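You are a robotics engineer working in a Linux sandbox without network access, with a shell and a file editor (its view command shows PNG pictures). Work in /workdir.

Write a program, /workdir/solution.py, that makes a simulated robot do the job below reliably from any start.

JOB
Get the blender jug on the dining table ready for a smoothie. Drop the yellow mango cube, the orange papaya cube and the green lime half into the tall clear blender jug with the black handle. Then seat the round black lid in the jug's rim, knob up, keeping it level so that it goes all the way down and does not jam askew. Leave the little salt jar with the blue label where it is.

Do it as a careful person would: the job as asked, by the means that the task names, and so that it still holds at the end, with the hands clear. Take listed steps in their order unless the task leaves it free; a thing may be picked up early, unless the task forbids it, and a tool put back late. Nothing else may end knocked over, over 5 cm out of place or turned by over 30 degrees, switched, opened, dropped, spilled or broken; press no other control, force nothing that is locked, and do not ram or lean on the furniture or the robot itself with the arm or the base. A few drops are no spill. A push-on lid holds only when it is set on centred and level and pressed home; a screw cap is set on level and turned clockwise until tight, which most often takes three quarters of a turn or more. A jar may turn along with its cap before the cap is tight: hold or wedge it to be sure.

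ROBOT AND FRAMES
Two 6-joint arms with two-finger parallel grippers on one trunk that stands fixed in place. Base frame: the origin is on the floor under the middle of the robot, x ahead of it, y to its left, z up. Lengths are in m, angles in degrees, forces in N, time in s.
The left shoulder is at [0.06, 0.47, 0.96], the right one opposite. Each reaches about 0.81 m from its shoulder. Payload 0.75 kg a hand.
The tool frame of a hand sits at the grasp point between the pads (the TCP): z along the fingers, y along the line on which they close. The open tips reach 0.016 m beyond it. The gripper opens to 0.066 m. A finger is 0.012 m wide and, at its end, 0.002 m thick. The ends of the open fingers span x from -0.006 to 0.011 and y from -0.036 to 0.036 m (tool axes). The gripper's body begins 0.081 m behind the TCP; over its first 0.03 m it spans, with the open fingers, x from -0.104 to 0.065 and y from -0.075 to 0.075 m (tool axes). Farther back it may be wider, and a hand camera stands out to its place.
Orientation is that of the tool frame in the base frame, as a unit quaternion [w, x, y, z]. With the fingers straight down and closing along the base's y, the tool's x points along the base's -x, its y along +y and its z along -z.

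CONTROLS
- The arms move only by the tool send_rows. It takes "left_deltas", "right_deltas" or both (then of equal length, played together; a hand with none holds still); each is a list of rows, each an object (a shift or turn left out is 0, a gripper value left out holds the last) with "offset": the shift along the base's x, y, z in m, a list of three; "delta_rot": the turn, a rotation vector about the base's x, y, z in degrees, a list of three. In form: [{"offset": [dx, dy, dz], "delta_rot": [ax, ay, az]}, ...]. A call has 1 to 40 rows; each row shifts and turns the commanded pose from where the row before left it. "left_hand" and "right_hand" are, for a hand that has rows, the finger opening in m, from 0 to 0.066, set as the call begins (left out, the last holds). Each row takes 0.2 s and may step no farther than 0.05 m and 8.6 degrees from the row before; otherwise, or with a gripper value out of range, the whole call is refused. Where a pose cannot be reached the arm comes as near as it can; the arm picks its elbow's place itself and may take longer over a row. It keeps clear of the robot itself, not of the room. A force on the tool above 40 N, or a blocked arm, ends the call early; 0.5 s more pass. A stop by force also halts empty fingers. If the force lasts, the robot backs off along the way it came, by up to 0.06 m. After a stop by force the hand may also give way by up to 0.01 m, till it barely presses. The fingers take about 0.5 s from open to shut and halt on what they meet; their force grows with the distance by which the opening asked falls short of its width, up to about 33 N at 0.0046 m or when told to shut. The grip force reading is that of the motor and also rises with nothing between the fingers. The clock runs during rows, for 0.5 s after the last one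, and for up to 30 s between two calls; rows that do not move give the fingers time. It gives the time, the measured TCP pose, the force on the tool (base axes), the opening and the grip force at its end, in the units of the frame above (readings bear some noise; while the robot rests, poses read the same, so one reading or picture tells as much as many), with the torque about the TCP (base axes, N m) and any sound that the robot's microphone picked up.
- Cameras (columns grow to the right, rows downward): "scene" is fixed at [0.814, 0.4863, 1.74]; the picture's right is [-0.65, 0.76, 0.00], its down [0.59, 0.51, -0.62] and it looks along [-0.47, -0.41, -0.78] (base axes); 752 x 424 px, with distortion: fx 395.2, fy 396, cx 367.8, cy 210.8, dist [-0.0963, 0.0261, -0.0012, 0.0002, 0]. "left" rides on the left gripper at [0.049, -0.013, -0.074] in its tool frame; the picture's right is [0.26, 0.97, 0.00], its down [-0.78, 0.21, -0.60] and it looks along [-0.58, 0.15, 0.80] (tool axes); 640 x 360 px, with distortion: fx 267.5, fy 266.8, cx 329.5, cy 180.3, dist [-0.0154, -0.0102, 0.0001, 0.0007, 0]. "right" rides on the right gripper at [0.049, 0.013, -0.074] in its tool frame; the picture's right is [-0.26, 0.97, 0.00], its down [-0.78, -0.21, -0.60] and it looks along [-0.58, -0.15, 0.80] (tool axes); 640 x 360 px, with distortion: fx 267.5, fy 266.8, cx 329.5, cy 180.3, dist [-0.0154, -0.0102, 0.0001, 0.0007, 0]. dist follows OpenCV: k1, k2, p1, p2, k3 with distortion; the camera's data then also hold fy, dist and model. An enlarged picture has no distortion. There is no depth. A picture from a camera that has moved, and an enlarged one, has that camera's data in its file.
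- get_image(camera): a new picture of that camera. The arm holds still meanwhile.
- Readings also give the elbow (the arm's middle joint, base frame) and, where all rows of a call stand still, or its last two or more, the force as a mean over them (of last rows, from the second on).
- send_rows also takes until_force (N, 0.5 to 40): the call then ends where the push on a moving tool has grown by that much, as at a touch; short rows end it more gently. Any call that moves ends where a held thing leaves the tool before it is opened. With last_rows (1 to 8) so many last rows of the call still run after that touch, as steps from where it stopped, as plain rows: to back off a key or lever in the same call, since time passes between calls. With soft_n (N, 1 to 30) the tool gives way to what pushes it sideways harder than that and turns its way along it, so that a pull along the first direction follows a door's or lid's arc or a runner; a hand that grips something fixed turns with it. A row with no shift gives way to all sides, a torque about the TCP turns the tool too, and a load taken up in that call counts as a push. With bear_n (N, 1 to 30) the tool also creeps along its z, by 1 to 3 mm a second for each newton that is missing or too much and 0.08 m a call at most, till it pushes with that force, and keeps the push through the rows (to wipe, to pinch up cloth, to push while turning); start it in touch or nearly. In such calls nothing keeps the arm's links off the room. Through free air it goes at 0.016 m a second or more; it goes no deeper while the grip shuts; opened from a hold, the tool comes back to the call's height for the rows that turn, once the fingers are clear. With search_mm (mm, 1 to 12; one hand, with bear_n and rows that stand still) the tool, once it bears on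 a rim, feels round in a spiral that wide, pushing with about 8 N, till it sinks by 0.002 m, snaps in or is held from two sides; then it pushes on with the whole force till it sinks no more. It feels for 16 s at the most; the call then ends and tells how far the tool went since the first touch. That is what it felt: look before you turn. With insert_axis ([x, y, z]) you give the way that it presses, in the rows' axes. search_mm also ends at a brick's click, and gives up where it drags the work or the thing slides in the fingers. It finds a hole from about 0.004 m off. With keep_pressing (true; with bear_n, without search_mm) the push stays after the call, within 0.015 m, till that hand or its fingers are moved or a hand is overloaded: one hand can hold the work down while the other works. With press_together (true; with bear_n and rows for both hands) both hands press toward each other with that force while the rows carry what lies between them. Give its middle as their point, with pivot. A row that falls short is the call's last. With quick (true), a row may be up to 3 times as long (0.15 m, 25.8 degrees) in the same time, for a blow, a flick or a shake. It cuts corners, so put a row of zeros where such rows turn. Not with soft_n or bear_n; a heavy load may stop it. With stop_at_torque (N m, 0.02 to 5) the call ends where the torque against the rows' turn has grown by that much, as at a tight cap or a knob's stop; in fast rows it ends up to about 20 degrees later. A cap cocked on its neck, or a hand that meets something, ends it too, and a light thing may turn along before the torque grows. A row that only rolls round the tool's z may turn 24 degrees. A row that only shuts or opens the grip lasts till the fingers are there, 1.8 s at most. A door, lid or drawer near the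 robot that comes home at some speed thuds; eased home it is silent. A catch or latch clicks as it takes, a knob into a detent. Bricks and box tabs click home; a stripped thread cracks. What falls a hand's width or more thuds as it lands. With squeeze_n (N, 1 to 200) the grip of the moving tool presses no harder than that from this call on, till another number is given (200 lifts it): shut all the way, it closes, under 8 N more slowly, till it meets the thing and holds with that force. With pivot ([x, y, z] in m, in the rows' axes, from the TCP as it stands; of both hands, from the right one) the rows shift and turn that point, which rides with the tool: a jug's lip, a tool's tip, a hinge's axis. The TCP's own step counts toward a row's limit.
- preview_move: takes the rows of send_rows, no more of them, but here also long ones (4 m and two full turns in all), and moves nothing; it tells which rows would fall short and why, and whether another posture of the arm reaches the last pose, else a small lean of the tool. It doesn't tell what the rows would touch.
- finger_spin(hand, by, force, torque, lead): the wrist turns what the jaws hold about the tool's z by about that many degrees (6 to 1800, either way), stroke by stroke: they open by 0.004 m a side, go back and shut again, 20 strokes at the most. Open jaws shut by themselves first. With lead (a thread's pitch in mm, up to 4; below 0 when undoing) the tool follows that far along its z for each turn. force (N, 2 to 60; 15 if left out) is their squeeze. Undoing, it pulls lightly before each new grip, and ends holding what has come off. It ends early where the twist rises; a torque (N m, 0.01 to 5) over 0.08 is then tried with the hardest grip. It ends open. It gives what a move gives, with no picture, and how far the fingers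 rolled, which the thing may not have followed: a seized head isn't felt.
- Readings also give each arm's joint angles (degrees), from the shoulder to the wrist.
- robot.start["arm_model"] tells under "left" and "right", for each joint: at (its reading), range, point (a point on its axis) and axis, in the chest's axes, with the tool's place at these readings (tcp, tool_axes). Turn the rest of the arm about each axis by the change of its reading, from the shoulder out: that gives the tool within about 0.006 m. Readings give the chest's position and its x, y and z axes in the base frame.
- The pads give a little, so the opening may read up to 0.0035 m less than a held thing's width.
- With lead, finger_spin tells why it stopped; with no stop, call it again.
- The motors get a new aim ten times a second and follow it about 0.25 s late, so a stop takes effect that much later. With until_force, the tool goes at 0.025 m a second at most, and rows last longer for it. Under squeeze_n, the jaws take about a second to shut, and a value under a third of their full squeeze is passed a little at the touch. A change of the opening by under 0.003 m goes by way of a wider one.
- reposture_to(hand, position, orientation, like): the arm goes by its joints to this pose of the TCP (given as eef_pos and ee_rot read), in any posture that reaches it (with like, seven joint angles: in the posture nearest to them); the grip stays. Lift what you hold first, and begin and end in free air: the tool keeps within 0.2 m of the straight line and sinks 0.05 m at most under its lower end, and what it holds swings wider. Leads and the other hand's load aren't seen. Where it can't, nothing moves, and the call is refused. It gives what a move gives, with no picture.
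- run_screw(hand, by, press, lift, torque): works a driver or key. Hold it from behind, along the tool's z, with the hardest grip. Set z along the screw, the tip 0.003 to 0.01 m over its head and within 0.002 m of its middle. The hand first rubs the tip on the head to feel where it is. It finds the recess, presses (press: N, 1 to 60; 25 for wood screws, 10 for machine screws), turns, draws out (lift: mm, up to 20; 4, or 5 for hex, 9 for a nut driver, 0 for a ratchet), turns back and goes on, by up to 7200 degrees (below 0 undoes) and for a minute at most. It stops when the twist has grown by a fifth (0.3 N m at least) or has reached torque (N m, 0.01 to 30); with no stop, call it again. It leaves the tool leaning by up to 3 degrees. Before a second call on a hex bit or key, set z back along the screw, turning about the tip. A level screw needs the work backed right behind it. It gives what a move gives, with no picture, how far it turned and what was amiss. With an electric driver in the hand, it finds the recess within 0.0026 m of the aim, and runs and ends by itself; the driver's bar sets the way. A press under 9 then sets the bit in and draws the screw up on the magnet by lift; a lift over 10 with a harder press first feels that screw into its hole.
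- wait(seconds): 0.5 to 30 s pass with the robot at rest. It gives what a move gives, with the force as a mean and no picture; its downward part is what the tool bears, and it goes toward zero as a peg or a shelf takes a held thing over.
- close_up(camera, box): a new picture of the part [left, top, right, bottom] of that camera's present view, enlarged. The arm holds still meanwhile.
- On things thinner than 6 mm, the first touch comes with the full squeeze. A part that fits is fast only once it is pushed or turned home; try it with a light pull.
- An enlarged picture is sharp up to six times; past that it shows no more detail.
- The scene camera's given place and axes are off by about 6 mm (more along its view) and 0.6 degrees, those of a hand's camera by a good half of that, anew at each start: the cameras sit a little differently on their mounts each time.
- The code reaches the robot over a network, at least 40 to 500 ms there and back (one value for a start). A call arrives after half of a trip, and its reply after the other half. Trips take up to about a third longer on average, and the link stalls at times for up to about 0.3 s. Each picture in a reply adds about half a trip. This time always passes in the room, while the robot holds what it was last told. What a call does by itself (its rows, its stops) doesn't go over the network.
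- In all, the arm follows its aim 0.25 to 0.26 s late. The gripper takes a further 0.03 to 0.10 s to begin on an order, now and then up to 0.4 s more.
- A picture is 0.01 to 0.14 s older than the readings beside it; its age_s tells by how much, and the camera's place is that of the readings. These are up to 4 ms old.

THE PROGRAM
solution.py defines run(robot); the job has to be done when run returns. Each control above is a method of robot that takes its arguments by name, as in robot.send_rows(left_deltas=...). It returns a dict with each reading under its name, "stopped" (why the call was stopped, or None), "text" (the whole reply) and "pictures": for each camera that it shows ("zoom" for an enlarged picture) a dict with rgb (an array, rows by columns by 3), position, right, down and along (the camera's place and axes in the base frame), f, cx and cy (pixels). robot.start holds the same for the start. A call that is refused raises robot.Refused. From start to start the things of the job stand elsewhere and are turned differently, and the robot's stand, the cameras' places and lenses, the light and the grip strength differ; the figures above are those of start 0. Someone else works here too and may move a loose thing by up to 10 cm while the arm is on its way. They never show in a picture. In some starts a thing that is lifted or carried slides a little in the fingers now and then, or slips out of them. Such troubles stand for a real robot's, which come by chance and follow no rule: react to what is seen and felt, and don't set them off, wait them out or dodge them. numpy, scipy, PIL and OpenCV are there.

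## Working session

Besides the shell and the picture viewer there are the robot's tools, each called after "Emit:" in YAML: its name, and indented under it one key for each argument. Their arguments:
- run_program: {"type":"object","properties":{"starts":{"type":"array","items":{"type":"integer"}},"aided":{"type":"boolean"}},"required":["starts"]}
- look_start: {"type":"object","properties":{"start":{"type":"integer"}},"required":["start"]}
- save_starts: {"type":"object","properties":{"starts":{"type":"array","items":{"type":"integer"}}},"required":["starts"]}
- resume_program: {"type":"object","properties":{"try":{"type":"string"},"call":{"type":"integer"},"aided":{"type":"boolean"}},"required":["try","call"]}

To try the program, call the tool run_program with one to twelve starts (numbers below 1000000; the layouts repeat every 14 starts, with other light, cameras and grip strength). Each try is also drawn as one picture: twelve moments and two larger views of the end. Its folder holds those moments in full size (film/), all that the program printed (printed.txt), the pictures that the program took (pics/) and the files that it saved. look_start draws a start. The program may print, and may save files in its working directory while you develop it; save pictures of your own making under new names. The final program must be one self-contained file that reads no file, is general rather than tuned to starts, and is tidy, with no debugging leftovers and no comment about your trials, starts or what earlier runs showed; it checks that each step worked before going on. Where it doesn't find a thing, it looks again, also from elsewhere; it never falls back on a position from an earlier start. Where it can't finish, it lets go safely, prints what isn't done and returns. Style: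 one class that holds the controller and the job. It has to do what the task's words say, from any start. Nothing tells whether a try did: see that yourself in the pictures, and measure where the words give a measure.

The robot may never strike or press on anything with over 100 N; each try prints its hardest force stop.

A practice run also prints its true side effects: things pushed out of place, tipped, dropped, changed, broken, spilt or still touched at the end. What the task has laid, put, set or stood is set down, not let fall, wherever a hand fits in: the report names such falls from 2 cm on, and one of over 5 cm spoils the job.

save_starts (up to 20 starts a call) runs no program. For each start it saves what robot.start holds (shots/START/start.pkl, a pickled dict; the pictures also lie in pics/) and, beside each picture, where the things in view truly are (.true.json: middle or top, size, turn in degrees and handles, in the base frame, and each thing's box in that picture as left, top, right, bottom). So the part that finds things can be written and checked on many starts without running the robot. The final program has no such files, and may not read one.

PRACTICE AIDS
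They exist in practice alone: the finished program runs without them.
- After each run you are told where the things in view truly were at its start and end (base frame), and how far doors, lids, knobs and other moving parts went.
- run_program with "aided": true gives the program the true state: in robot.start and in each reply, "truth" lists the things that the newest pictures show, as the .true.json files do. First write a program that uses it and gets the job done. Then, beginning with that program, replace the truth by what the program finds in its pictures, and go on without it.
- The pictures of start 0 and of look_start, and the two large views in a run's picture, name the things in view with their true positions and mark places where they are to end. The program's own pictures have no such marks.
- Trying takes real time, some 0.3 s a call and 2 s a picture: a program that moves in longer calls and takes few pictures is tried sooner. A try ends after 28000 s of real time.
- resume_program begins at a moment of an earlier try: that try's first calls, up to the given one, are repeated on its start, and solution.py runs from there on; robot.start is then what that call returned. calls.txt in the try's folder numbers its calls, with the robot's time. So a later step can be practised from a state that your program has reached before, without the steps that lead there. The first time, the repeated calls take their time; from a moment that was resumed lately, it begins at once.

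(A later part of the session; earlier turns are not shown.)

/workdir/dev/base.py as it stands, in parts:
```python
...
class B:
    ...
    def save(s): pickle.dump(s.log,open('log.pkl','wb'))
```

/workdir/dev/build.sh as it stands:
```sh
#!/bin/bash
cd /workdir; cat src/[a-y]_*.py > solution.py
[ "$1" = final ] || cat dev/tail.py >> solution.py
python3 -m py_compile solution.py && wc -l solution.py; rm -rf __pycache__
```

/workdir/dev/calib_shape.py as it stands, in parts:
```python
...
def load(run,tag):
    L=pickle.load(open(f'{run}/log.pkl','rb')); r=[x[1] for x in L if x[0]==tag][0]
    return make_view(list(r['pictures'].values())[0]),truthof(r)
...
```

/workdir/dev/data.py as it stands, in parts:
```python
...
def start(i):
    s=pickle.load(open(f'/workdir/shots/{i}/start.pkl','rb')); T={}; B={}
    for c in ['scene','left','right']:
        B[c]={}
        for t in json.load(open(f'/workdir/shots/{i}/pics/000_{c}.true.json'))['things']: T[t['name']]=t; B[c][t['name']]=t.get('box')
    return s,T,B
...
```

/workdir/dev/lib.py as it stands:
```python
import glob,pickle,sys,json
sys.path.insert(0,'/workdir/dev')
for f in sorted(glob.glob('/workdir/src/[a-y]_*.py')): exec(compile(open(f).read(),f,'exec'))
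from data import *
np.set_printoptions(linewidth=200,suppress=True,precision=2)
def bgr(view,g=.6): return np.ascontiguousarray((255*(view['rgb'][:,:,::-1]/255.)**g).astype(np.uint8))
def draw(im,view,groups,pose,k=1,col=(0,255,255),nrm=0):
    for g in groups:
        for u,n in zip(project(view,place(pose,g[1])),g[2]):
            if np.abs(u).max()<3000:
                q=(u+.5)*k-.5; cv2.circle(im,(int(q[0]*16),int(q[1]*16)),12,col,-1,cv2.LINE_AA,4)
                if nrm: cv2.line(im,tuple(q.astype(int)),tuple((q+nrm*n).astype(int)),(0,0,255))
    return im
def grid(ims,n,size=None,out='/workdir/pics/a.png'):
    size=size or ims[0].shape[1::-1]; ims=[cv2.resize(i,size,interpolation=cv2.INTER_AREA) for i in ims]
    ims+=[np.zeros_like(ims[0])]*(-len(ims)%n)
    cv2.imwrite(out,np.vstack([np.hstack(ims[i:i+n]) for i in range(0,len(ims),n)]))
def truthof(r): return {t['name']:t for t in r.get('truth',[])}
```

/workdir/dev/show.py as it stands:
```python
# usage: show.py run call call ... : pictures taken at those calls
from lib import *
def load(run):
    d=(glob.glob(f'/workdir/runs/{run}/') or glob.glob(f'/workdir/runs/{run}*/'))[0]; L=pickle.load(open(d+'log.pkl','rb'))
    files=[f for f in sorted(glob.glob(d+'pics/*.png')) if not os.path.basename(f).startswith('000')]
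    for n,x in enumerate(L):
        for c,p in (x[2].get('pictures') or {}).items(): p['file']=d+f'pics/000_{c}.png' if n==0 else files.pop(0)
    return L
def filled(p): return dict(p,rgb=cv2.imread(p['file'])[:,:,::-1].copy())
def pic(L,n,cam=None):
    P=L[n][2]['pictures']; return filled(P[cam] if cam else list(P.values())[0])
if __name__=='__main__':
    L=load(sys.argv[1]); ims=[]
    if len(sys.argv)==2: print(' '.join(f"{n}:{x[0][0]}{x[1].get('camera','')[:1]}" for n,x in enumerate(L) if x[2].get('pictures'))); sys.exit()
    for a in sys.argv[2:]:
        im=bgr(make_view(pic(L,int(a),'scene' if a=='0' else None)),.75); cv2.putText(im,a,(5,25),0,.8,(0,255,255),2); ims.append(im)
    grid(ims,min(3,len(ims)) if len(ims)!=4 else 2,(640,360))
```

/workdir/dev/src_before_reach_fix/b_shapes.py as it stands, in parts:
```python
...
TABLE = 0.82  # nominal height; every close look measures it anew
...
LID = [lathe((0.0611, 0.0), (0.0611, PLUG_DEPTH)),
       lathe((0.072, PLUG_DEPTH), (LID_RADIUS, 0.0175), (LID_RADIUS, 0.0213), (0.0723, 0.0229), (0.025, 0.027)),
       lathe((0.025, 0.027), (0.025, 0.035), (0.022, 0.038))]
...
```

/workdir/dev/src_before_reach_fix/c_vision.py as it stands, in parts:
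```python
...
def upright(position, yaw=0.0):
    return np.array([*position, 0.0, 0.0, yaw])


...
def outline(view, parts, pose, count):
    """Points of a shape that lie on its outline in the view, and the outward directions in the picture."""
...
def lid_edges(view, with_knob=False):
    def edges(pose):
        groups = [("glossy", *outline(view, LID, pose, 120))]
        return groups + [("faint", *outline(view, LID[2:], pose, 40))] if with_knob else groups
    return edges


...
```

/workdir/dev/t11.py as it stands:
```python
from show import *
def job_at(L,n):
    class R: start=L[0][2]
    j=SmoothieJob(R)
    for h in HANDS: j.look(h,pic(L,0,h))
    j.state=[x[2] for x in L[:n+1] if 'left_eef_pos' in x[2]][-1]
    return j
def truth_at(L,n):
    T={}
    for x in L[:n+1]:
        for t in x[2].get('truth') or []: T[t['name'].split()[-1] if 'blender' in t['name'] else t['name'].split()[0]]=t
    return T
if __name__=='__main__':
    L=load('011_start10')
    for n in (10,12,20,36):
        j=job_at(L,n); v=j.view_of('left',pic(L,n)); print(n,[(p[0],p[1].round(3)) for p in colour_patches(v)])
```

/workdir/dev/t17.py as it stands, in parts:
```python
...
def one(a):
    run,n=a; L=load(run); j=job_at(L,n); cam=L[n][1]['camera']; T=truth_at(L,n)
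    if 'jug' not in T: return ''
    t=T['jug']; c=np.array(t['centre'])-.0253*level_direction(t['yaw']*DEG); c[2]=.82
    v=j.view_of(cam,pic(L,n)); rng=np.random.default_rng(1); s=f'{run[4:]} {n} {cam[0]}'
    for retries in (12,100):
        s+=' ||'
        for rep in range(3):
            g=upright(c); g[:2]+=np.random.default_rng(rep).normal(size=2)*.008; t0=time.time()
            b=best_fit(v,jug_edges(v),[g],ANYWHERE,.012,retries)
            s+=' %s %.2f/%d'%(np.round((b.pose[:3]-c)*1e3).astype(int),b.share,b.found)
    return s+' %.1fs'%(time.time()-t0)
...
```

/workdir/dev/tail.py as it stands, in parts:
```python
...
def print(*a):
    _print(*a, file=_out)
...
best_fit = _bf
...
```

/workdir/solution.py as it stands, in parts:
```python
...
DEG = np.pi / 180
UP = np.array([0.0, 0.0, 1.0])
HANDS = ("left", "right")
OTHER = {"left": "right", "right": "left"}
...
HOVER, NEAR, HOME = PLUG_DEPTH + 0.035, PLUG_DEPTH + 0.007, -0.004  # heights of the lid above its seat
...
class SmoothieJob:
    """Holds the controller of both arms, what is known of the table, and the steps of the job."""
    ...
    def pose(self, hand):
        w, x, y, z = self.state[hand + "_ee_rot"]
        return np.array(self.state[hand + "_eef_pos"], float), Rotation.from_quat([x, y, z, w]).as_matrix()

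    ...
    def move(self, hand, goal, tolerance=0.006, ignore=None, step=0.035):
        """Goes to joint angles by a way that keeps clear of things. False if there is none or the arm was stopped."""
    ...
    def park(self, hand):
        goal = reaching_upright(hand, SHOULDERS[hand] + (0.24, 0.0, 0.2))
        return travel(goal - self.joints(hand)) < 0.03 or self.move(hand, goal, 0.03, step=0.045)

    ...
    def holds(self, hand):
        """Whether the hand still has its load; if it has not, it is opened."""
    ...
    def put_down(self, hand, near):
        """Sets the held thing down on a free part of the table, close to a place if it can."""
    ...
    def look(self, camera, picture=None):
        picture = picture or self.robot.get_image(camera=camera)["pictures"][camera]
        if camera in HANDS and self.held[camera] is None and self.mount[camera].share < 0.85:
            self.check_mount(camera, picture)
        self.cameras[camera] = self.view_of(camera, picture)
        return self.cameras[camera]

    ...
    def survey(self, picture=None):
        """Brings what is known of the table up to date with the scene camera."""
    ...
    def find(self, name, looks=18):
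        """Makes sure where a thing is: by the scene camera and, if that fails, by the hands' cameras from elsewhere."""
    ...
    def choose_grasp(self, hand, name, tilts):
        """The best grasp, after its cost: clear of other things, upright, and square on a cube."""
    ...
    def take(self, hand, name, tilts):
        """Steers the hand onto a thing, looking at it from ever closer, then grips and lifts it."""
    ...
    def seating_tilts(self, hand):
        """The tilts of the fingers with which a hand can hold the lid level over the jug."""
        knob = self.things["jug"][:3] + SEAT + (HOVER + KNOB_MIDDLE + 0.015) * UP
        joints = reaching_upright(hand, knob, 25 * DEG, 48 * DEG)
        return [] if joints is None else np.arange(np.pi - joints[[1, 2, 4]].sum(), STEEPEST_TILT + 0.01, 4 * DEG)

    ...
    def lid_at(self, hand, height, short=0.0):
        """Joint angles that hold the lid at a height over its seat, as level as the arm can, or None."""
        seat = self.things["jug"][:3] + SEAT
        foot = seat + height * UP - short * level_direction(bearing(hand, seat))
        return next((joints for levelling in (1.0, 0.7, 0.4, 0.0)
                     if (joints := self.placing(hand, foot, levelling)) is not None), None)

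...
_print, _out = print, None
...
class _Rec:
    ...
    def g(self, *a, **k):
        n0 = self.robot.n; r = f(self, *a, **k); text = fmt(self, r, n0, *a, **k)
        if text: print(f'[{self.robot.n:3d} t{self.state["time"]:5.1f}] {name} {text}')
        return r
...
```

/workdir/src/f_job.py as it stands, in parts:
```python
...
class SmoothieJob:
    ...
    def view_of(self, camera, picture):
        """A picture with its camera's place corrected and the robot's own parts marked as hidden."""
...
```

```bash
cd /workdir/dev; python3 show.py 028_start2; python3 show.py 028_start9; grep -h "look_closely" ../runs/028_start2/trace.txt | sed -n 4,9p | cut -c1-140
```

```text
0:s 1:cs 2:gs 3:gs 4:gs 7:gs 8:gr 12:gr 16:gr 20:gs 23:gl 24:cl 25:cs 32:gs 36:cl 37:cs 39:gs 41:gs 42:gl 44:gl 50:gl 54:gl 56:gl 62:gl 68:gl 74:gl 78:gs 80:gs 81:gr 83:gs 84:gr 90:gr 96:gr 102:gr 106:gs 110:gs 111:gl 113:gs 114:gl 118:gl 123:gl 129:gl 132:gl 134:gl 136:gl 142:gl 147:gs 150:gs 151:gr 156:gr 159:gs 160:gr 164:gr 166:gr 172:gr 176:gr 179:gr 181:gr 187:gr 191:gr 196:gs 197:gr 199:gr 202:gr
0:s 1:cs 2:gs 3:gs 4:gs 6:gs 7:gr 9:gr 11:gr 15:gs 18:gl 19:cl 20:cs 27:gs 31:cl 32:cs 34:gs 37:gs 38:gl 40:gl 42:gl 45:gl 51:gl 58:gs 60:gs 61:gr 63:gs 64:gr 68:gr 74:gr 78:gr 80:gr 86:gr 91:gs 95:gs 96:gr 98:gr 104:gr 108:gr 111:gr 117:gr 122:gs 126:gs 127:gr 130:gr 133:gs 134:gr 136:gs 137:gr 140:gr 142:gr 148:gr 152:gr 154:gr 160:gr 164:gr 166:gr 168:gr 174:gr
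[ 42 t 76.2] look_closely l lid tilt 37 in tool (-22.2 22.2 109.7) vs true (2.5 5.5 0.4) lean/yaw (-1.8 -2.0 0.0) share 0.81
[ 44 t 78.8] look_closely l lid tilt 37 in tool (-2.4 0.1 37.3) vs true (3.5 4.9 2.3) lean/yaw (-3.6 -2.5 0.0) share 0.76
[ 50 t 89.8] look_closely l lid tilt 38 in tool (-7.6 -0.2 9.6) vs true (12.2 -1.8 5.4) lean/yaw (-0.1 -0.0 0.0) share 0.67
[ 54 t100.2] look_closely l lid tilt 37 in tool (12.2 2.8 38.6) vs true (11.8 -3.7 1.0) lean/yaw (0.7 0.6 0.0) share 0.84
[ 56 t102.1] look_closely l lid tilt 37 in tool (-4.0 2.0 40.5) vs true (14.9 -5.4 1.4) lean/yaw (0.6 1.3 0.0) share 0.79
[ 62 t115.0] look_closely l lid tilt 38 in tool (-5.0 0.9 6.7) vs true (13.2 -3.6 5.9) lean/yaw (1.0 1.4 0.0) share 0.80
```

```bash
cd /workdir/dev; python3 show.py 028_start2 39 42 44 81 84 90
```

```text
(no output)
```

View /workdir/pics/a.png

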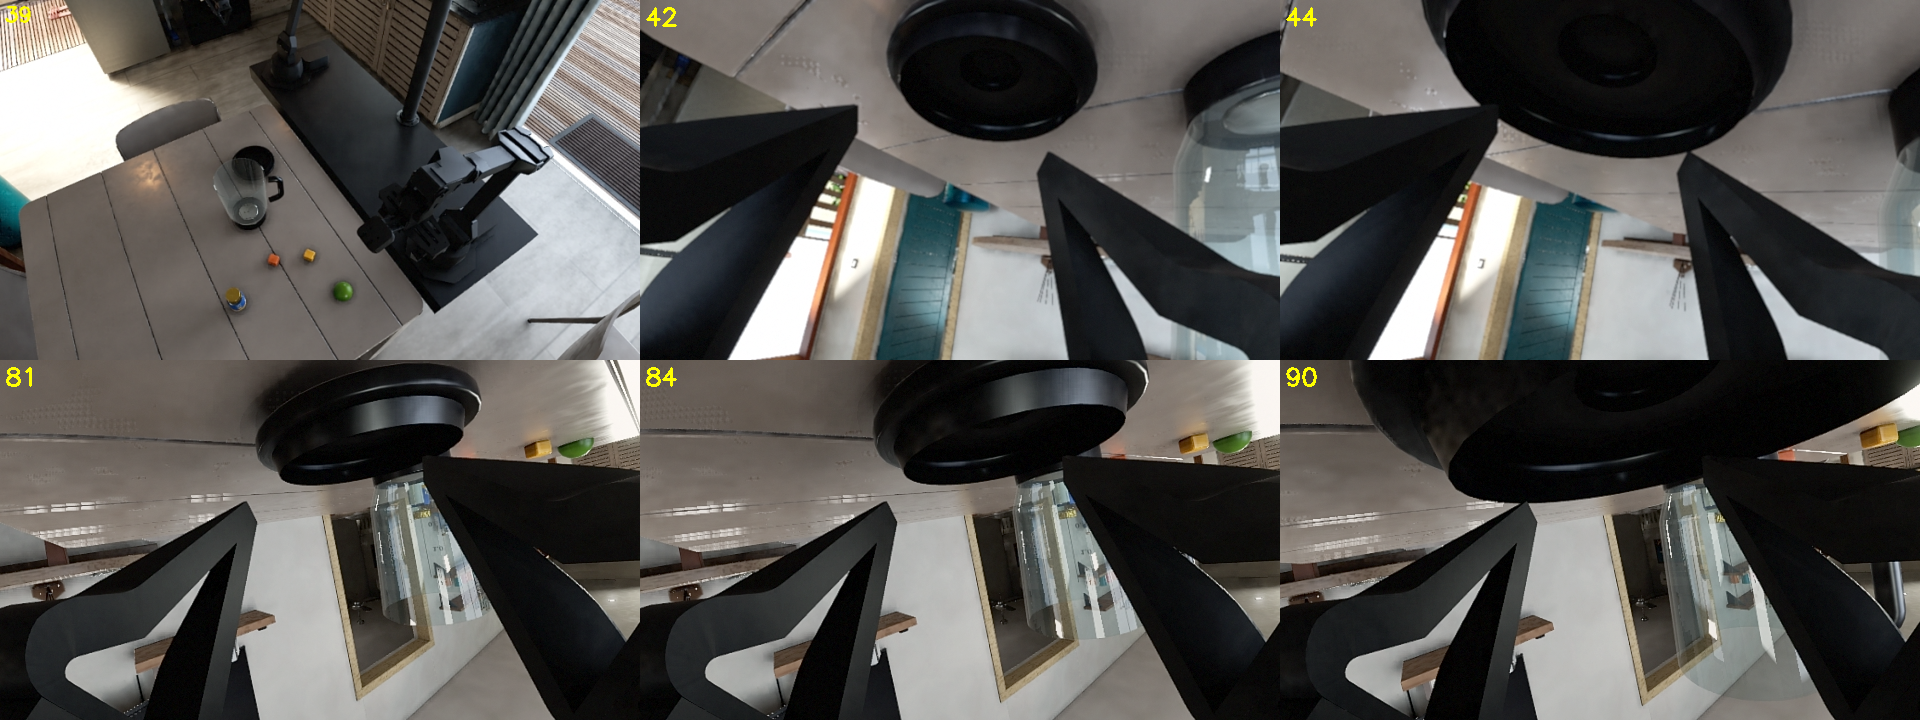

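```bash
cd /workdir/dev; cat > e35.py <<'E'

_depth = [0.0]
_gp = SmoothieJob.grasp_point
SmoothieJob.grasp_point = lambda j, n, a, s=0.0: _gp(j, n, a, s) + _depth[0] * UP
def run(robot):
    global _out
    _out = open('trace.txt', 'w'); rec = _Rec(robot); j = SmoothieJob(rec)
    for h in HANDS: j.look(h, robot.start['pictures'][h])
    j.survey(robot.start['pictures']['scene']); home = j.things['lid'][:3].copy(); res = []
    for k in range(9):
        _depth[0] = (0, -0.003, 0.003)[k % 3]
        if not j.find('lid') or rec.T['lid']['tilt'] > 90: break
        tilts = {h: j.seating_tilts(h) for h in HANDS}; j.failed_grasps.clear()
        h = min(HANDS, key=lambda h: j.choose_grasp(h, 'lid', tilts[h])[0]); j.park(OTHER[h]); n0 = rec.n
        ok = j.take(h, 'lid', tilts[h]); g = [e[2] for e in rec.log[n0:] if e[1].get('squeeze_n')]
        s = f'{1e3*_depth[0]:+.0f}{h[0]}{np.arccos(-j.pose(h)[1][2,2])/DEG:.0f}'
        if g: s += f' fz{g[-1][h+"_ft_force"][2]:.0f}'
        if not ok: s += ' LIFT' if g else ' NOGRIP'
        else:
            j.move(h, j.lid_at(h, HOVER + 0.02, 0.2), 0.015)
            if j.holds(h):
                j.look('scene'); s += f' t{rec.T["lid"]["tilt"]}'
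                if not j.put_down(h, home): s += ' LOST-DOWN'
            else: s += ' CARRY'
        res.append(s); j.park(h)
    _pk.dump(rec.log, open('log.pkl', 'wb')); _out.close(); _print(' | '.join(res))
E
./build.sh; cat e35.py >> ../solution.py; python3 -m py_compile ../solution.py; rm -rf ../__pycache__
```

```text
1493 solution.py
```

Emit:
run_program:
  starts: [126,127,134,116,128,131]
  aided: true

```text
start 126: the program ran to its end; ended at 625 s after 262 calls; force stops 0; side effects: none; picture: runs/029_start126/film.png
truly, at the start (base frame, m): mango chunk middle [0.358, 0.138, 0.831], turned 4.0 degrees; blender jug middle [0.504, 0.065, 0.923], turned 151.0 degrees; papaya chunk middle [0.594, 0.301, 0.831], turned 77.0 degrees; lime half middle [0.313, 0.333, 0.833], turned 150.0 degrees; blender lid middle [0.39, -0.173, 0.839], turned -135.0 degrees
truly, at the end (base frame, m): mango chunk middle [0.358, 0.138, 0.831], turned 4.0 degrees; blender jug middle [0.504, 0.065, 0.923], turned 151.0 degrees; papaya chunk middle [0.594, 0.301, 0.831], turned 77.0 degrees; lime half middle [0.313, 0.333, 0.833], turned 150.0 degrees; blender lid middle [0.384, -0.189, 0.839], turned -135.0 degrees
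+0l44 NOGRIP | -3l42 fz8 t0 | +3l47 fz2 t4 | +0l49 fz1 t1 | -3l47 fz10 t2 | +3l46 fz3 t2 | +0l46 fz1 t1 | -3l45 fz19 t1 | +3l47 fz0 LIFT

start 127: the program ran to its end; ended at 497 s after 220 calls; force stops 1, the hardest at 40 N; side effects: none; picture: runs/029_start127/film.png
truly, at the start (base frame, m): mango chunk middle [0.431, 0.205, 0.831], turned 87.0 degrees; blender jug middle [0.434, 0.058, 0.923], turned -176.0 degrees; papaya chunk middle [0.509, 0.204, 0.831], turned -169.0 degrees; lime half middle [0.389, 0.386, 0.833], turned -8.0 degrees; blender lid middle [0.428, -0.214, 0.839], turned -120.0 degrees
truly, at the end (base frame, m): mango chunk middle [0.431, 0.205, 0.831], turned 87.0 degrees; blender jug middle [0.434, 0.058, 0.923], turned -176.0 degrees; papaya chunk middle [0.509, 0.204, 0.831], turned -169.0 degrees; lime half middle [0.389, 0.386, 0.833], turned -8.0 degrees; blender lid middle [0.429, -0.213, 0.839], turned -70.0 degrees
+0r53 fz6 t2 | -3r52 fz7 t2 | +3r57 fz1 t2 | +0r50 NOGRIP | -3r52 fz8 t1 | +3r53 fz1 t1 | +0r53 fz5 t1 | -3r53 fz4 t2 | +3r54 fz2 t1

start 134: the program ran to its end; ended at 443 s after 188 calls; force stops 0; side effects: none; picture: runs/029_start134/film.png
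truly, at the start (base frame, m): mango chunk middle [0.336, 0.22, 0.831], turned 102.0 degrees; blender jug middle [0.483, 0.059, 0.923], turned 1.0 degrees; papaya chunk middle [0.539, 0.313, 0.831], turned 140.0 degrees; lime half middle [0.318, 0.39, 0.833], turned -172.0 degrees; blender lid middle [0.452, -0.208, 0.839], turned -102.0 degrees
truly, at the end (base frame, m): mango chunk middle [0.336, 0.22, 0.831], turned 102.0 degrees; blender jug middle [0.483, 0.059, 0.923], turned 1.0 degrees; papaya chunk middle [0.539, 0.313, 0.831], turned 140.0 degrees; lime half middle [0.318, 0.39, 0.833], turned -172.0 degrees; blender lid middle [0.469, -0.178, 0.839], turned -99.0 degrees
+0r56 fz6 t0 | -3r53 fz5 t0 | +3r53 fz6 t0 | +0r53 fz5 t1 | -3r52 fz-1 t1 | +3r53 fz6 t1 | +0r53 fz6 t1 | -3r53 fz-0 t1 | +3r53 fz5 t1

start 116: the program ran to its end; ended at 461 s after 205 calls; force stops 0; side effects: none; picture: runs/029_start116/film.png
truly, at the start (base frame, m): mango chunk middle [0.367, 0.245, 0.831], turned -83.0 degrees; blender jug middle [0.459, 0.043, 0.923], turned 94.0 degrees; papaya chunk middle [0.618, 0.351, 0.831], turned 164.0 degrees; lime half middle [0.349, 0.414, 0.833], turned -69.0 degrees; blender lid middle [0.421, -0.262, 0.839], turned -4.0 degrees
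truly, at the end (base frame, m): mango chunk middle [0.367, 0.245, 0.831], turned -83.0 degrees; blender jug middle [0.459, 0.043, 0.923], turned 94.0 degrees; papaya chunk middle [0.618, 0.351, 0.831], turned 164.0 degrees; lime half middle [0.349, 0.414, 0.833], turned -69.0 degrees; blender lid middle [0.433, -0.214, 0.839], turned -10.0 degrees
+0r52 fz-0 t1 | -3r54 fz6 t2 | +3r54 fz3 t1 | +0r55 fz-2 t1 | -3r55 fz7 t2 | +3r56 fz2 LIFT | +0r55 fz2 t1 | -3r54 fz4 t0 | +3r56 fz0 t1

start 128: the program ran to its end; ended at 443 s after 196 calls; force stops 0; side effects: none; picture: runs/029_start128/film.png
truly, at the start (base frame, m): mango chunk middle [0.402, 0.282, 0.831], turned 124.0 degrees; blender jug middle [0.469, 0.075, 0.923], turned 159.0 degrees; papaya chunk middle [0.498, 0.241, 0.831], turned -53.0 degrees; lime half middle [0.376, 0.42, 0.833], turned 57.0 degrees; blender lid middle [0.43, -0.185, 0.839], turned 106.0 degrees
truly, at the end (base frame, m): mango chunk middle [0.402, 0.282, 0.831], turned 124.0 degrees; blender jug middle [0.469, 0.075, 0.923], turned 159.0 degrees; papaya chunk middle [0.498, 0.241, 0.831], turned -53.0 degrees; lime half middle [0.376, 0.42, 0.833], turned 57.0 degrees; blender lid middle [0.388, -0.148, 0.839], turned 103.0 degrees
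+0r55 fz3 CARRY | -3r53 fz7 t1 | +3r55 fz4 t1 | +0r56 fz6 LIFT | -3r55 fz8 t2 | +3r55 fz-2 t2 | +0r55 fz6 t2 | -3r54 fz1 CARRY | +3l38 fz4 t2

start 131: the program ran to its end; ended at 524 s after 236 calls; force stops 3, the hardest at 40 N; side effects: none; picture: runs/029_start131/film.png
truly, at the start (base frame, m): mango chunk middle [0.423, 0.385, 0.831], turned 76.0 degrees; blender jug middle [0.48, 0.12, 0.923], turned -157.0 degrees; papaya chunk middle [0.477, 0.292, 0.831], turned -82.0 degrees; lime half middle [0.319, 0.434, 0.833], turned -112.0 degrees; blender lid middle [0.366, -0.21, 0.839], turned 15.0 degrees
truly, at the end (base frame, m): mango chunk middle [0.423, 0.385, 0.831], turned 76.0 degrees; blender jug middle [0.48, 0.12, 0.923], turned -157.0 degrees; papaya chunk middle [0.477, 0.292, 0.831], turned -82.0 degrees; lime half middle [0.319, 0.434, 0.833], turned -112.0 degrees; blender lid middle [0.35, -0.095, 0.839], turned 11.0 degrees
+0l53 fz2 t1 | -3l54 fz5 t0 | +3l59 fz-0 CARRY | +0l39 fz2 t1 | -3l25 fz0 LIFT | +3l27 fz0 t3 | +0l25 fz4 t2 | -3l25 fz3 t5 | +3l27 fz-0 t2
```

```bash
cd /workdir; for s in 127 131 126; do echo == $s; grep -B3 -A1 -E "passed its limit|take lid FAILED" runs/029_start$s/trace.txt | grep -v "^--" | sed -E 's/look_closely/lc/; s/\(the readings.*//; s/; the commanded.*//' | cut -c1-150 | head -24; done; python3 - <<'E'
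import pickle
for s in (127,131):
    L=pickle.load(open(f'/workdir/runs/029_start{s}/log.pkl','rb'))
    for i,(n,kw,r) in enumerate(L):
        if 'force' in (r.get('stopped') or ''):
            h='left' if 'left' in r['stopped'] else 'right'
            print(s,i,[len(v) for k,v in kw.items() if 'deltas' in k],r['stopped'][:17],r[h+'_eef_pos'],r[h+'_ft_force'],r[h+'_joint angles'],r[h+'_gripper_width'])
E
```

```text
== 127
[ 93 t213.3] lc r lid tilt 54 in tool (-2.0 9.4 48.7) vs true (35.8 64.0 -18.0) lean/yaw (-5.4 -7.3 -0.0) share 0.65
[ 98 t222.9] move r ok=True calls 5 at (440.8 -151.2 873.9) err (1.4 5.1 3.9)
[ 99 t222.9] lc r lid tilt 54 in tool (-4.3 8.3 56.9) vs true (41.4 70.6 -19.8) lean/yaw (-4.8 -5.7 -0.0) share 0.64
   !! call 100 STOPPED stopped in row 3 (right hand): the force on the tool passed its limit at 40 N 
[100 t229.0] move r ok=False calls 1 at (448.3 -131.1 874.4) err (-0.3 3.2 6.2)
[101 t231.6] take lid FAILED
[108 t245.3] lc r lid tilt 53 in tool (-28.7 3.1 119.8) vs true (5.1 -4.1 5.1) lean/yaw (1.6 -0.2 0.0) share 0.90
== 131
[ 18 t 30.7] move l ok=True calls 5 at (365.3 -204.4 875.0) err (-0.3 -0.4 2.2)
[ 19 t 30.7] lc l lid tilt 53 in tool (2.2 0.3 1.9) vs true (2.2 -0.1 8.3) lean/yaw (-2.3 2.1 0.0) share 0.74
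[ 21 t 37.7] grip lid -> True width 0.0502
   !! call 22 STOPPED stopped in row 3 (left hand): the force on the tool passed its limit at 40 N 
[ 25 t 55.4] move l ok=True calls 4 at (342.6 253.6 1121.7) err (3.0 -3.1 -4.2)
[ 56 t113.5] lc l lid tilt 55 in tool (-0.7 0.2 39.8) vs true (3.2 0.6 9.5) lean/yaw (-3.6 1.3 -0.0) share 0.79
[ 59 t123.4] lc l lid tilt 55 in tool (2.8 -0.9 -0.9) vs true (2.0 1.5 8.3) lean/yaw (-3.9 1.2 -0.0) share 0.82
[ 61 t127.3] grip lid -> True width 0.0496
   !! call 62 STOPPED stopped in row 3 (left hand): the force on the tool passed its limit at 40 N 
   !! call 63 STOPPED stopped in row 3 (left hand): the force on the tool passed its limit at 40 N 
[ 67 t153.8] move l ok=True calls 6 at (341.2 255.0 1114.7) err (3.1 -1.1 -8.1)
   !! call 142 STOPPED stopped in row 4 (left hand): the held thing left the tool
[145 t319.6] release l at (350.5 -76.8 913.0) tilt 25 jug est (-0.4 -5.5 0.0) shift (-2.6 7.5 2.4)
[145 t319.6] grip lid -> False width 0.0653
[145 t319.6] take lid FAILED
[150 t335.9] lc l lid tilt 28 in tool (-21.1 -6.1 112.7) vs true (-8.2 -9.1 6.2) lean/yaw (-2.1 3.1 0.0) share 0.83
== 126
[  6 t  6.3] lc l lid tilt 40 in tool (-32.1 20.0 131.9) vs true (3.0 10.4 -11.4) lean/yaw (2.6 -0.7 -0.0) share 0.86
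[  9 t 10.2] lc l lid tilt 45 in tool (-2.5 1.6 38.3) vs true (5.4 9.8 -8.3) lean/yaw (2.6 -0.5 -0.0) share 0.69
[ 11 t 18.8] lc l lid tilt 45 in tool (-106.5 58.5 91.4) vs true (123.5 -85.1 3.2) lean/yaw (1.2 -1.2 0.0) share 0.57
[ 12 t 26.5] take lid FAILED
[ 18 t 44.1] lc l lid tilt 43 in tool (-9.0 -2.9 128.1) vs true (2.9 11.6 -12.3) lean/yaw (1.9 -1.3 0.0) share 0.80
   !! call 257 STOPPED stopped in row 4 (left hand): the held thing left the tool
[260 t615.7] release l at (389.0 -176.2 910.4) tilt 47 jug est (6.1 9.6 0.0) shift (24.2 0.8 -2.2)
[260 t615.7] grip lid -> False width 0.066
[260 t615.7] take lid FAILED
127 100 [3] stopped in row 3  [0.4483, -0.1311, 0.8744] [-2.4, -1.5, -0.3] [41.2, 20.3, 0.0, 119.3, 0.6, -13.2, -0.7] 0.0657
131 22 [33] stopped in row 3  [0.3651, -0.2026, 0.9346] [-14.9, 30.2, -2.6] [65.5, 55.2, 0.0, 40.3, 0.3, 31.5, -0.1] 0.0502
131 62 [34] stopped in row 3  [0.3459, -0.2171, 0.9287] [-12.9, 30.1, 0.1] [67.4, 56.1, 0.0, 40.5, -0.1, 28.2, -0.3] 0.0496
131 63 [40] stopped in row 3  [0.351, -0.2133, 0.9413] [-4.4, 12.5, 2.3] [67.0, 54.6, 0.0, 41.5, -0.4, 28.0, -0.4] 0.0496
```

```bash
cd /workdir/dev; sed -n '/^\[ 7[0-9]/,/^\[ 99/p' ../runs/029_start127/trace.txt | sed -E 's/look_closely/lc/' | cut -c1-150; python3 show.py 029_start127 | tr ' ' '\n' | awk -F: '$1>75 && $1<101' | tr '\n' ' '
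```

```text
[ 71 t161.4] lc r lid tilt 52 in tool (-35.8 2.8 115.5) vs true (4.3 -5.2 4.6) lean/yaw (1.7 -0.4 0.0) share 0.93
[ 73 t164.8] lc r lid tilt 53 in tool (-0.0 1.8 38.3) vs true (2.7 -5.3 3.6) lean/yaw (1.6 -1.1 0.0) share 0.82
[ 76 t169.2] lc r lid tilt 53 in tool (-12.8 4.5 25.4) vs true (24.3 14.2 -1.0) lean/yaw (1.3 3.3 0.0) share 0.63
[ 79 t178.7] lc r lid tilt 53 in tool (-0.2 15.2 46.3) vs true (21.1 28.4 -5.9) lean/yaw (-2.1 -2.4 -0.0) share 0.66
[ 81 t184.4] lc r lid tilt 53 in tool (-4.8 1.0 49.5) vs true (28.5 35.9 -8.7) lean/yaw (-2.9 -2.7 -0.0) share 0.60
[ 83 t191.0] lc r lid tilt 53 in tool (-2.2 2.2 45.5) vs true (30.6 41.5 -10.6) lean/yaw (-3.4 -3.2 -0.0) share 0.65
[ 85 t197.6] lc r lid tilt 53 in tool (-2.5 8.0 53.3) vs true (36.4 54.2 -14.9) lean/yaw (-4.9 -4.6 0.0) share 0.64
[ 87 t202.9] lc r lid tilt 53 in tool (-3.8 9.6 53.6) vs true (40.3 65.8 -18.9) lean/yaw (-6.2 -6.7 0.0) share 0.65
[ 92 t213.3] move r ok=True calls 5 at (438.1 -168.3 873.2) err (0.6 0.7 4.1)
[ 93 t213.3] lc r lid tilt 54 in tool (-2.0 9.4 48.7) vs true (35.8 64.0 -18.0) lean/yaw (-5.4 -7.3 -0.0) share 0.65
[ 98 t222.9] move r ok=True calls 5 at (440.8 -151.2 873.9) err (1.4 5.1 3.9)
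[ 99 t222.9] lc r lid tilt 54 in tool (-4.3 8.3 56.9) vs true (41.4 70.6 -19.8) lean/yaw (-4.8 -5.7 -0.0) share 0.64
76:gr 79:gr 81:gr 83:gr 85:gr 87:gr 93:gr 99:gr 
```

```bash
cd /workdir/dev; cat > t34.py <<'E'
# collects every close look at the lid from logged runs: view, last pose, spread, result, truth
import os; os.environ['OMP_NUM_THREADS']='1'; os.environ['OPENBLAS_NUM_THREADS']='1'
from t11 import *
import re
def cases(run):
    L=load(run); out=[]; j=job_at(L,0); prev=None
    for line in open(f'/workdir/runs/{run}/trace.txt'):
        m=re.search(r'\[ *(\d+) .*look_closely (\w) lid (.*)',line)
        if not m: continue
        n=int(m.group(1)); h={'l':'left','r':'right'}[m.group(2)]
        T=truth_at(L,n); t=T.get('lid')
        q=re.search(r'tilt (\d+) in tool \(([-\d. ]+)\) vs true \(([-\d. ]+)\) lean/yaw \(([-\d. ]+)\) share ([\d.]+)',m.group(3))
        foot=None if t is None else np.array(t['centre'])-.0195*UP
        res=None if q is None else np.r_[np.array(q.group(3).split(),float)/1e3+(0 if foot is None else foot),np.array(q.group(4).split(),float)*DEG]
        st=[x[2] for x in L[:n+1] if 'left_eef_pos' in x[2]][-1]
        out.append(dict(run=run,n=n,hand=h,pic=list(L[n][2]['pictures'].values())[0],state={k:st[k] for k in st if k.startswith(('left','right'))},mount=j.mount,res=res,foot=foot,flip=t is not None and t['tilt']>90,
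                        share=q and float(q.group(5)),dist=q and float(q.group(2).split()[2])))
    return out
def view_for(c):
    class R: start=c['state']
    j=SmoothieJob(R); j.mount=c['mount']; return j,j.view_of(c['hand'],filled(c['pic']))
if __name__=='__main__':
    import multiprocessing as mp
    cv2.setNumThreads(1)
    runs=[d.split('/')[-2] for d in sorted(glob.glob('/workdir/runs/02[0-9]*/')) if os.path.isdir(d+'pics') and os.path.exists(d+'trace.txt') and '022_start27' not in d]
    with mp.Pool() as p: C=sum(p.map(cases,runs,1),[])
    for c in C: c['mount']={h:tuple(f) for h,f in c['mount'].items()}
    pickle.dump(C,open('/workdir/dev/lidcases.pkl','wb')); print(len(C),sum(c['flip'] for c in C))
E
sed -i "s/mount=j.mount,/mount={h:tuple(f) for h,f in j.mount.items()},/; /for c in C: c\['mount'\]/d; s/j.mount=c\['mount'\]/j.mount={h:Fit(*f) for h,f in c['mount'].items()}/" t34.py; python3 t34.py; cat > t35.py <<'E'
from t34 import *
C=pickle.load(open('lidcases.pkl','rb')); ims=[]
for run,n in (('029_start127',73),('029_start127',76),('029_start127',79),('029_start127',87),('029_start126',9),('029_start126',11)):
    c=next(c for c in C if c['run']==run and c['n']==n); j,v=view_for(c)
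    im=bgr(v,.6); draw(im,v,lid_edges(v,True)(c['res']),c['res']); cv2.putText(im,f'{run[4:]} {n}',(5,345),0,.7,(0,255,255),2); ims.append(im)
grid(ims,3)
E
python3 t35.py
```

```text
724 272
```

View /workdir/pics/a.png

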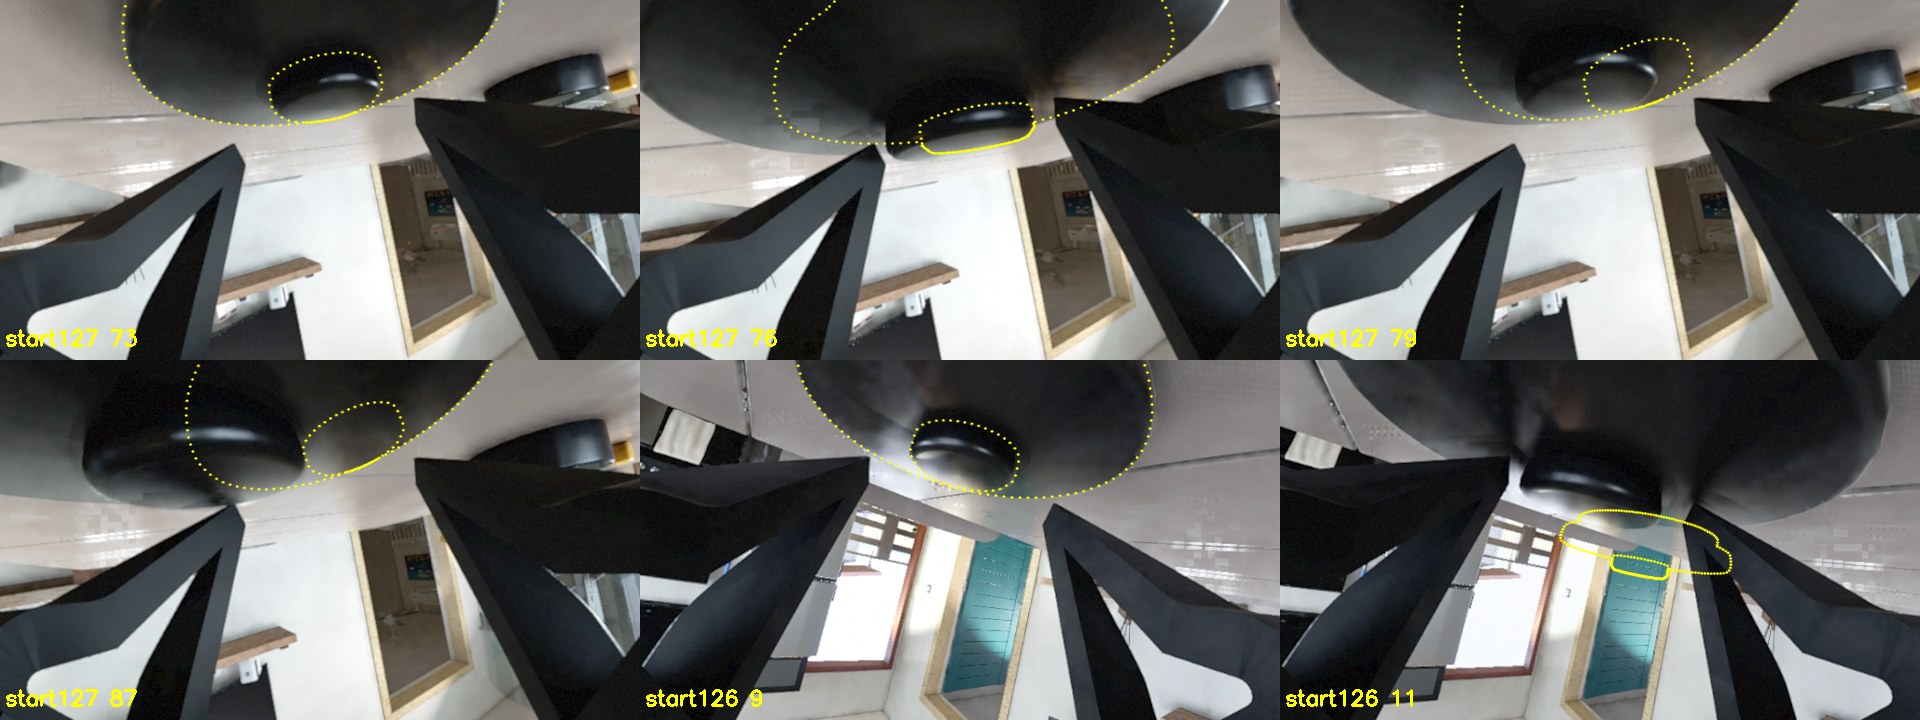

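```bash
cd /workdir/dev; cat > t36.py <<'E'
from t34 import *
import multiprocessing as mp, time
cv2.setNumThreads(1)
C=pickle.load(open('lidcases.pkl','rb'))
UPT=[p*(1,1,-1)+0.038*UP for p in LID]
def stage(c): return None if c['dist'] is None else 0 if c['dist']>85 else 1 if c['dist']>18 else 2
J={1:[],2:[]}
for a,b in zip(C,C[1:]):
    if a['run']==b['run'] and not b['flip'] and stage(b) in (1,2) and stage(a) is not None and b['n']-a['n']<8 and not (a['run']=='029_start127' and 75<b['n']<100):
        J[stage(b)].append(np.abs(b['res'][:5]-a['res'][:5])*[1e3,1e3,1e3,1/DEG,1/DEG])
for k,v in J.items(): print('stage',k,len(v),'jump pct 50/90/98/100\n',np.percentile(v,[50,90,98,100],axis=0))
def work(i):
    c=C[i]; j,v=view_for(c); sig=(0.02,0.02,0.012,0.06,0.06,1e-3); g=upright(c['res'][:3]*(1,1,0)+TABLE*UP+(0.005,-0.005,0)) if c['foot'] is None or c['foot'][2]<.9 else c['res']
    a=best_fit(v,lambda p:[("glossy",*outline(v,LID,p,120))],[g],sig,0.012,retries=40)
    b=best_fit(v,lambda p:[("glossy",*outline(v,UPT,p,120))],[g],sig,0.012,retries=40)
    k=best_fit(v,lid_edges(v,True),[g],sig,0.012,retries=40)
    return i,a.share,a.score,b.share,b.score,k.share,k.score,b.pose[2]-TABLE,np.hypot(*b.pose[3:5])/DEG
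if __name__=='__main__':
    idx=[i for i,c in enumerate(C) if stage(c)==0]
    with mp.Pool() as p: R=np.array(p.map(work,idx))
    np.save('/tmp/t36.npy',R); fl=np.array([C[int(i)]['flip'] for i in R[:,0]])
    for name,m in (('upright',~fl),('upturned',fl)):
        r=R[m]; print(name,len(r)); P=[0,3,10,50,90,97,100]
        print(' share up',np.percentile(r[:,1],P),'\n share down',np.percentile(r[:,3],P),'\n share knob',np.percentile(r[:,5],P),'\n score ratio down/up',np.percentile(r[:,4]/(r[:,2]+1e-3),P))
E
time python3 t36.py
```

```text
stage 1 166 jump pct 50/90/98/100
 [[  1.3    0.8    1.15   0.2    0.4 ]
 [  4.75   3.45   4.15   0.7    1.55]
 [ 15.78  19.79   5.74   2.71   3.72]
 [ 26.2  112.5   11.4    3.4    6.9 ]]
stage 2 141 jump pct 50/90/98/100
 [[ 1.2   0.6   0.6   0.6   0.9 ]
 [ 4.3   3.2   2.2   1.5   3.5 ]
 [13.12 14.64  4.86  2.7   5.1 ]
 [20.4  66.4   7.1   3.1   5.6 ]]
upright 131
 share up [0.47 0.63 0.7  0.88 0.93 0.94 0.96] 
 share down [0.3  0.4  0.48 0.65 0.8  0.9  0.92] 
 share knob [0.51 0.57 0.67 0.82 0.9  0.92 0.94] 
 score ratio down/up [0.04 0.14 0.27 0.45 0.78 1.   1.05]
upturned 53
 share up [0.55 0.57 0.58 0.71 0.82 0.85 0.91] 
 share down [0.62 0.72 0.77 0.87 0.94 0.95 0.96] 
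 share knob [0.59 0.6  0.62 0.7  0.78 0.8  0.83] 
 score ratio down/up [0.82 1.04 1.22 1.64 2.7  3.12 4.62]
real	3m54.597s
user	7m30.511s
sys	0m1.047s
```

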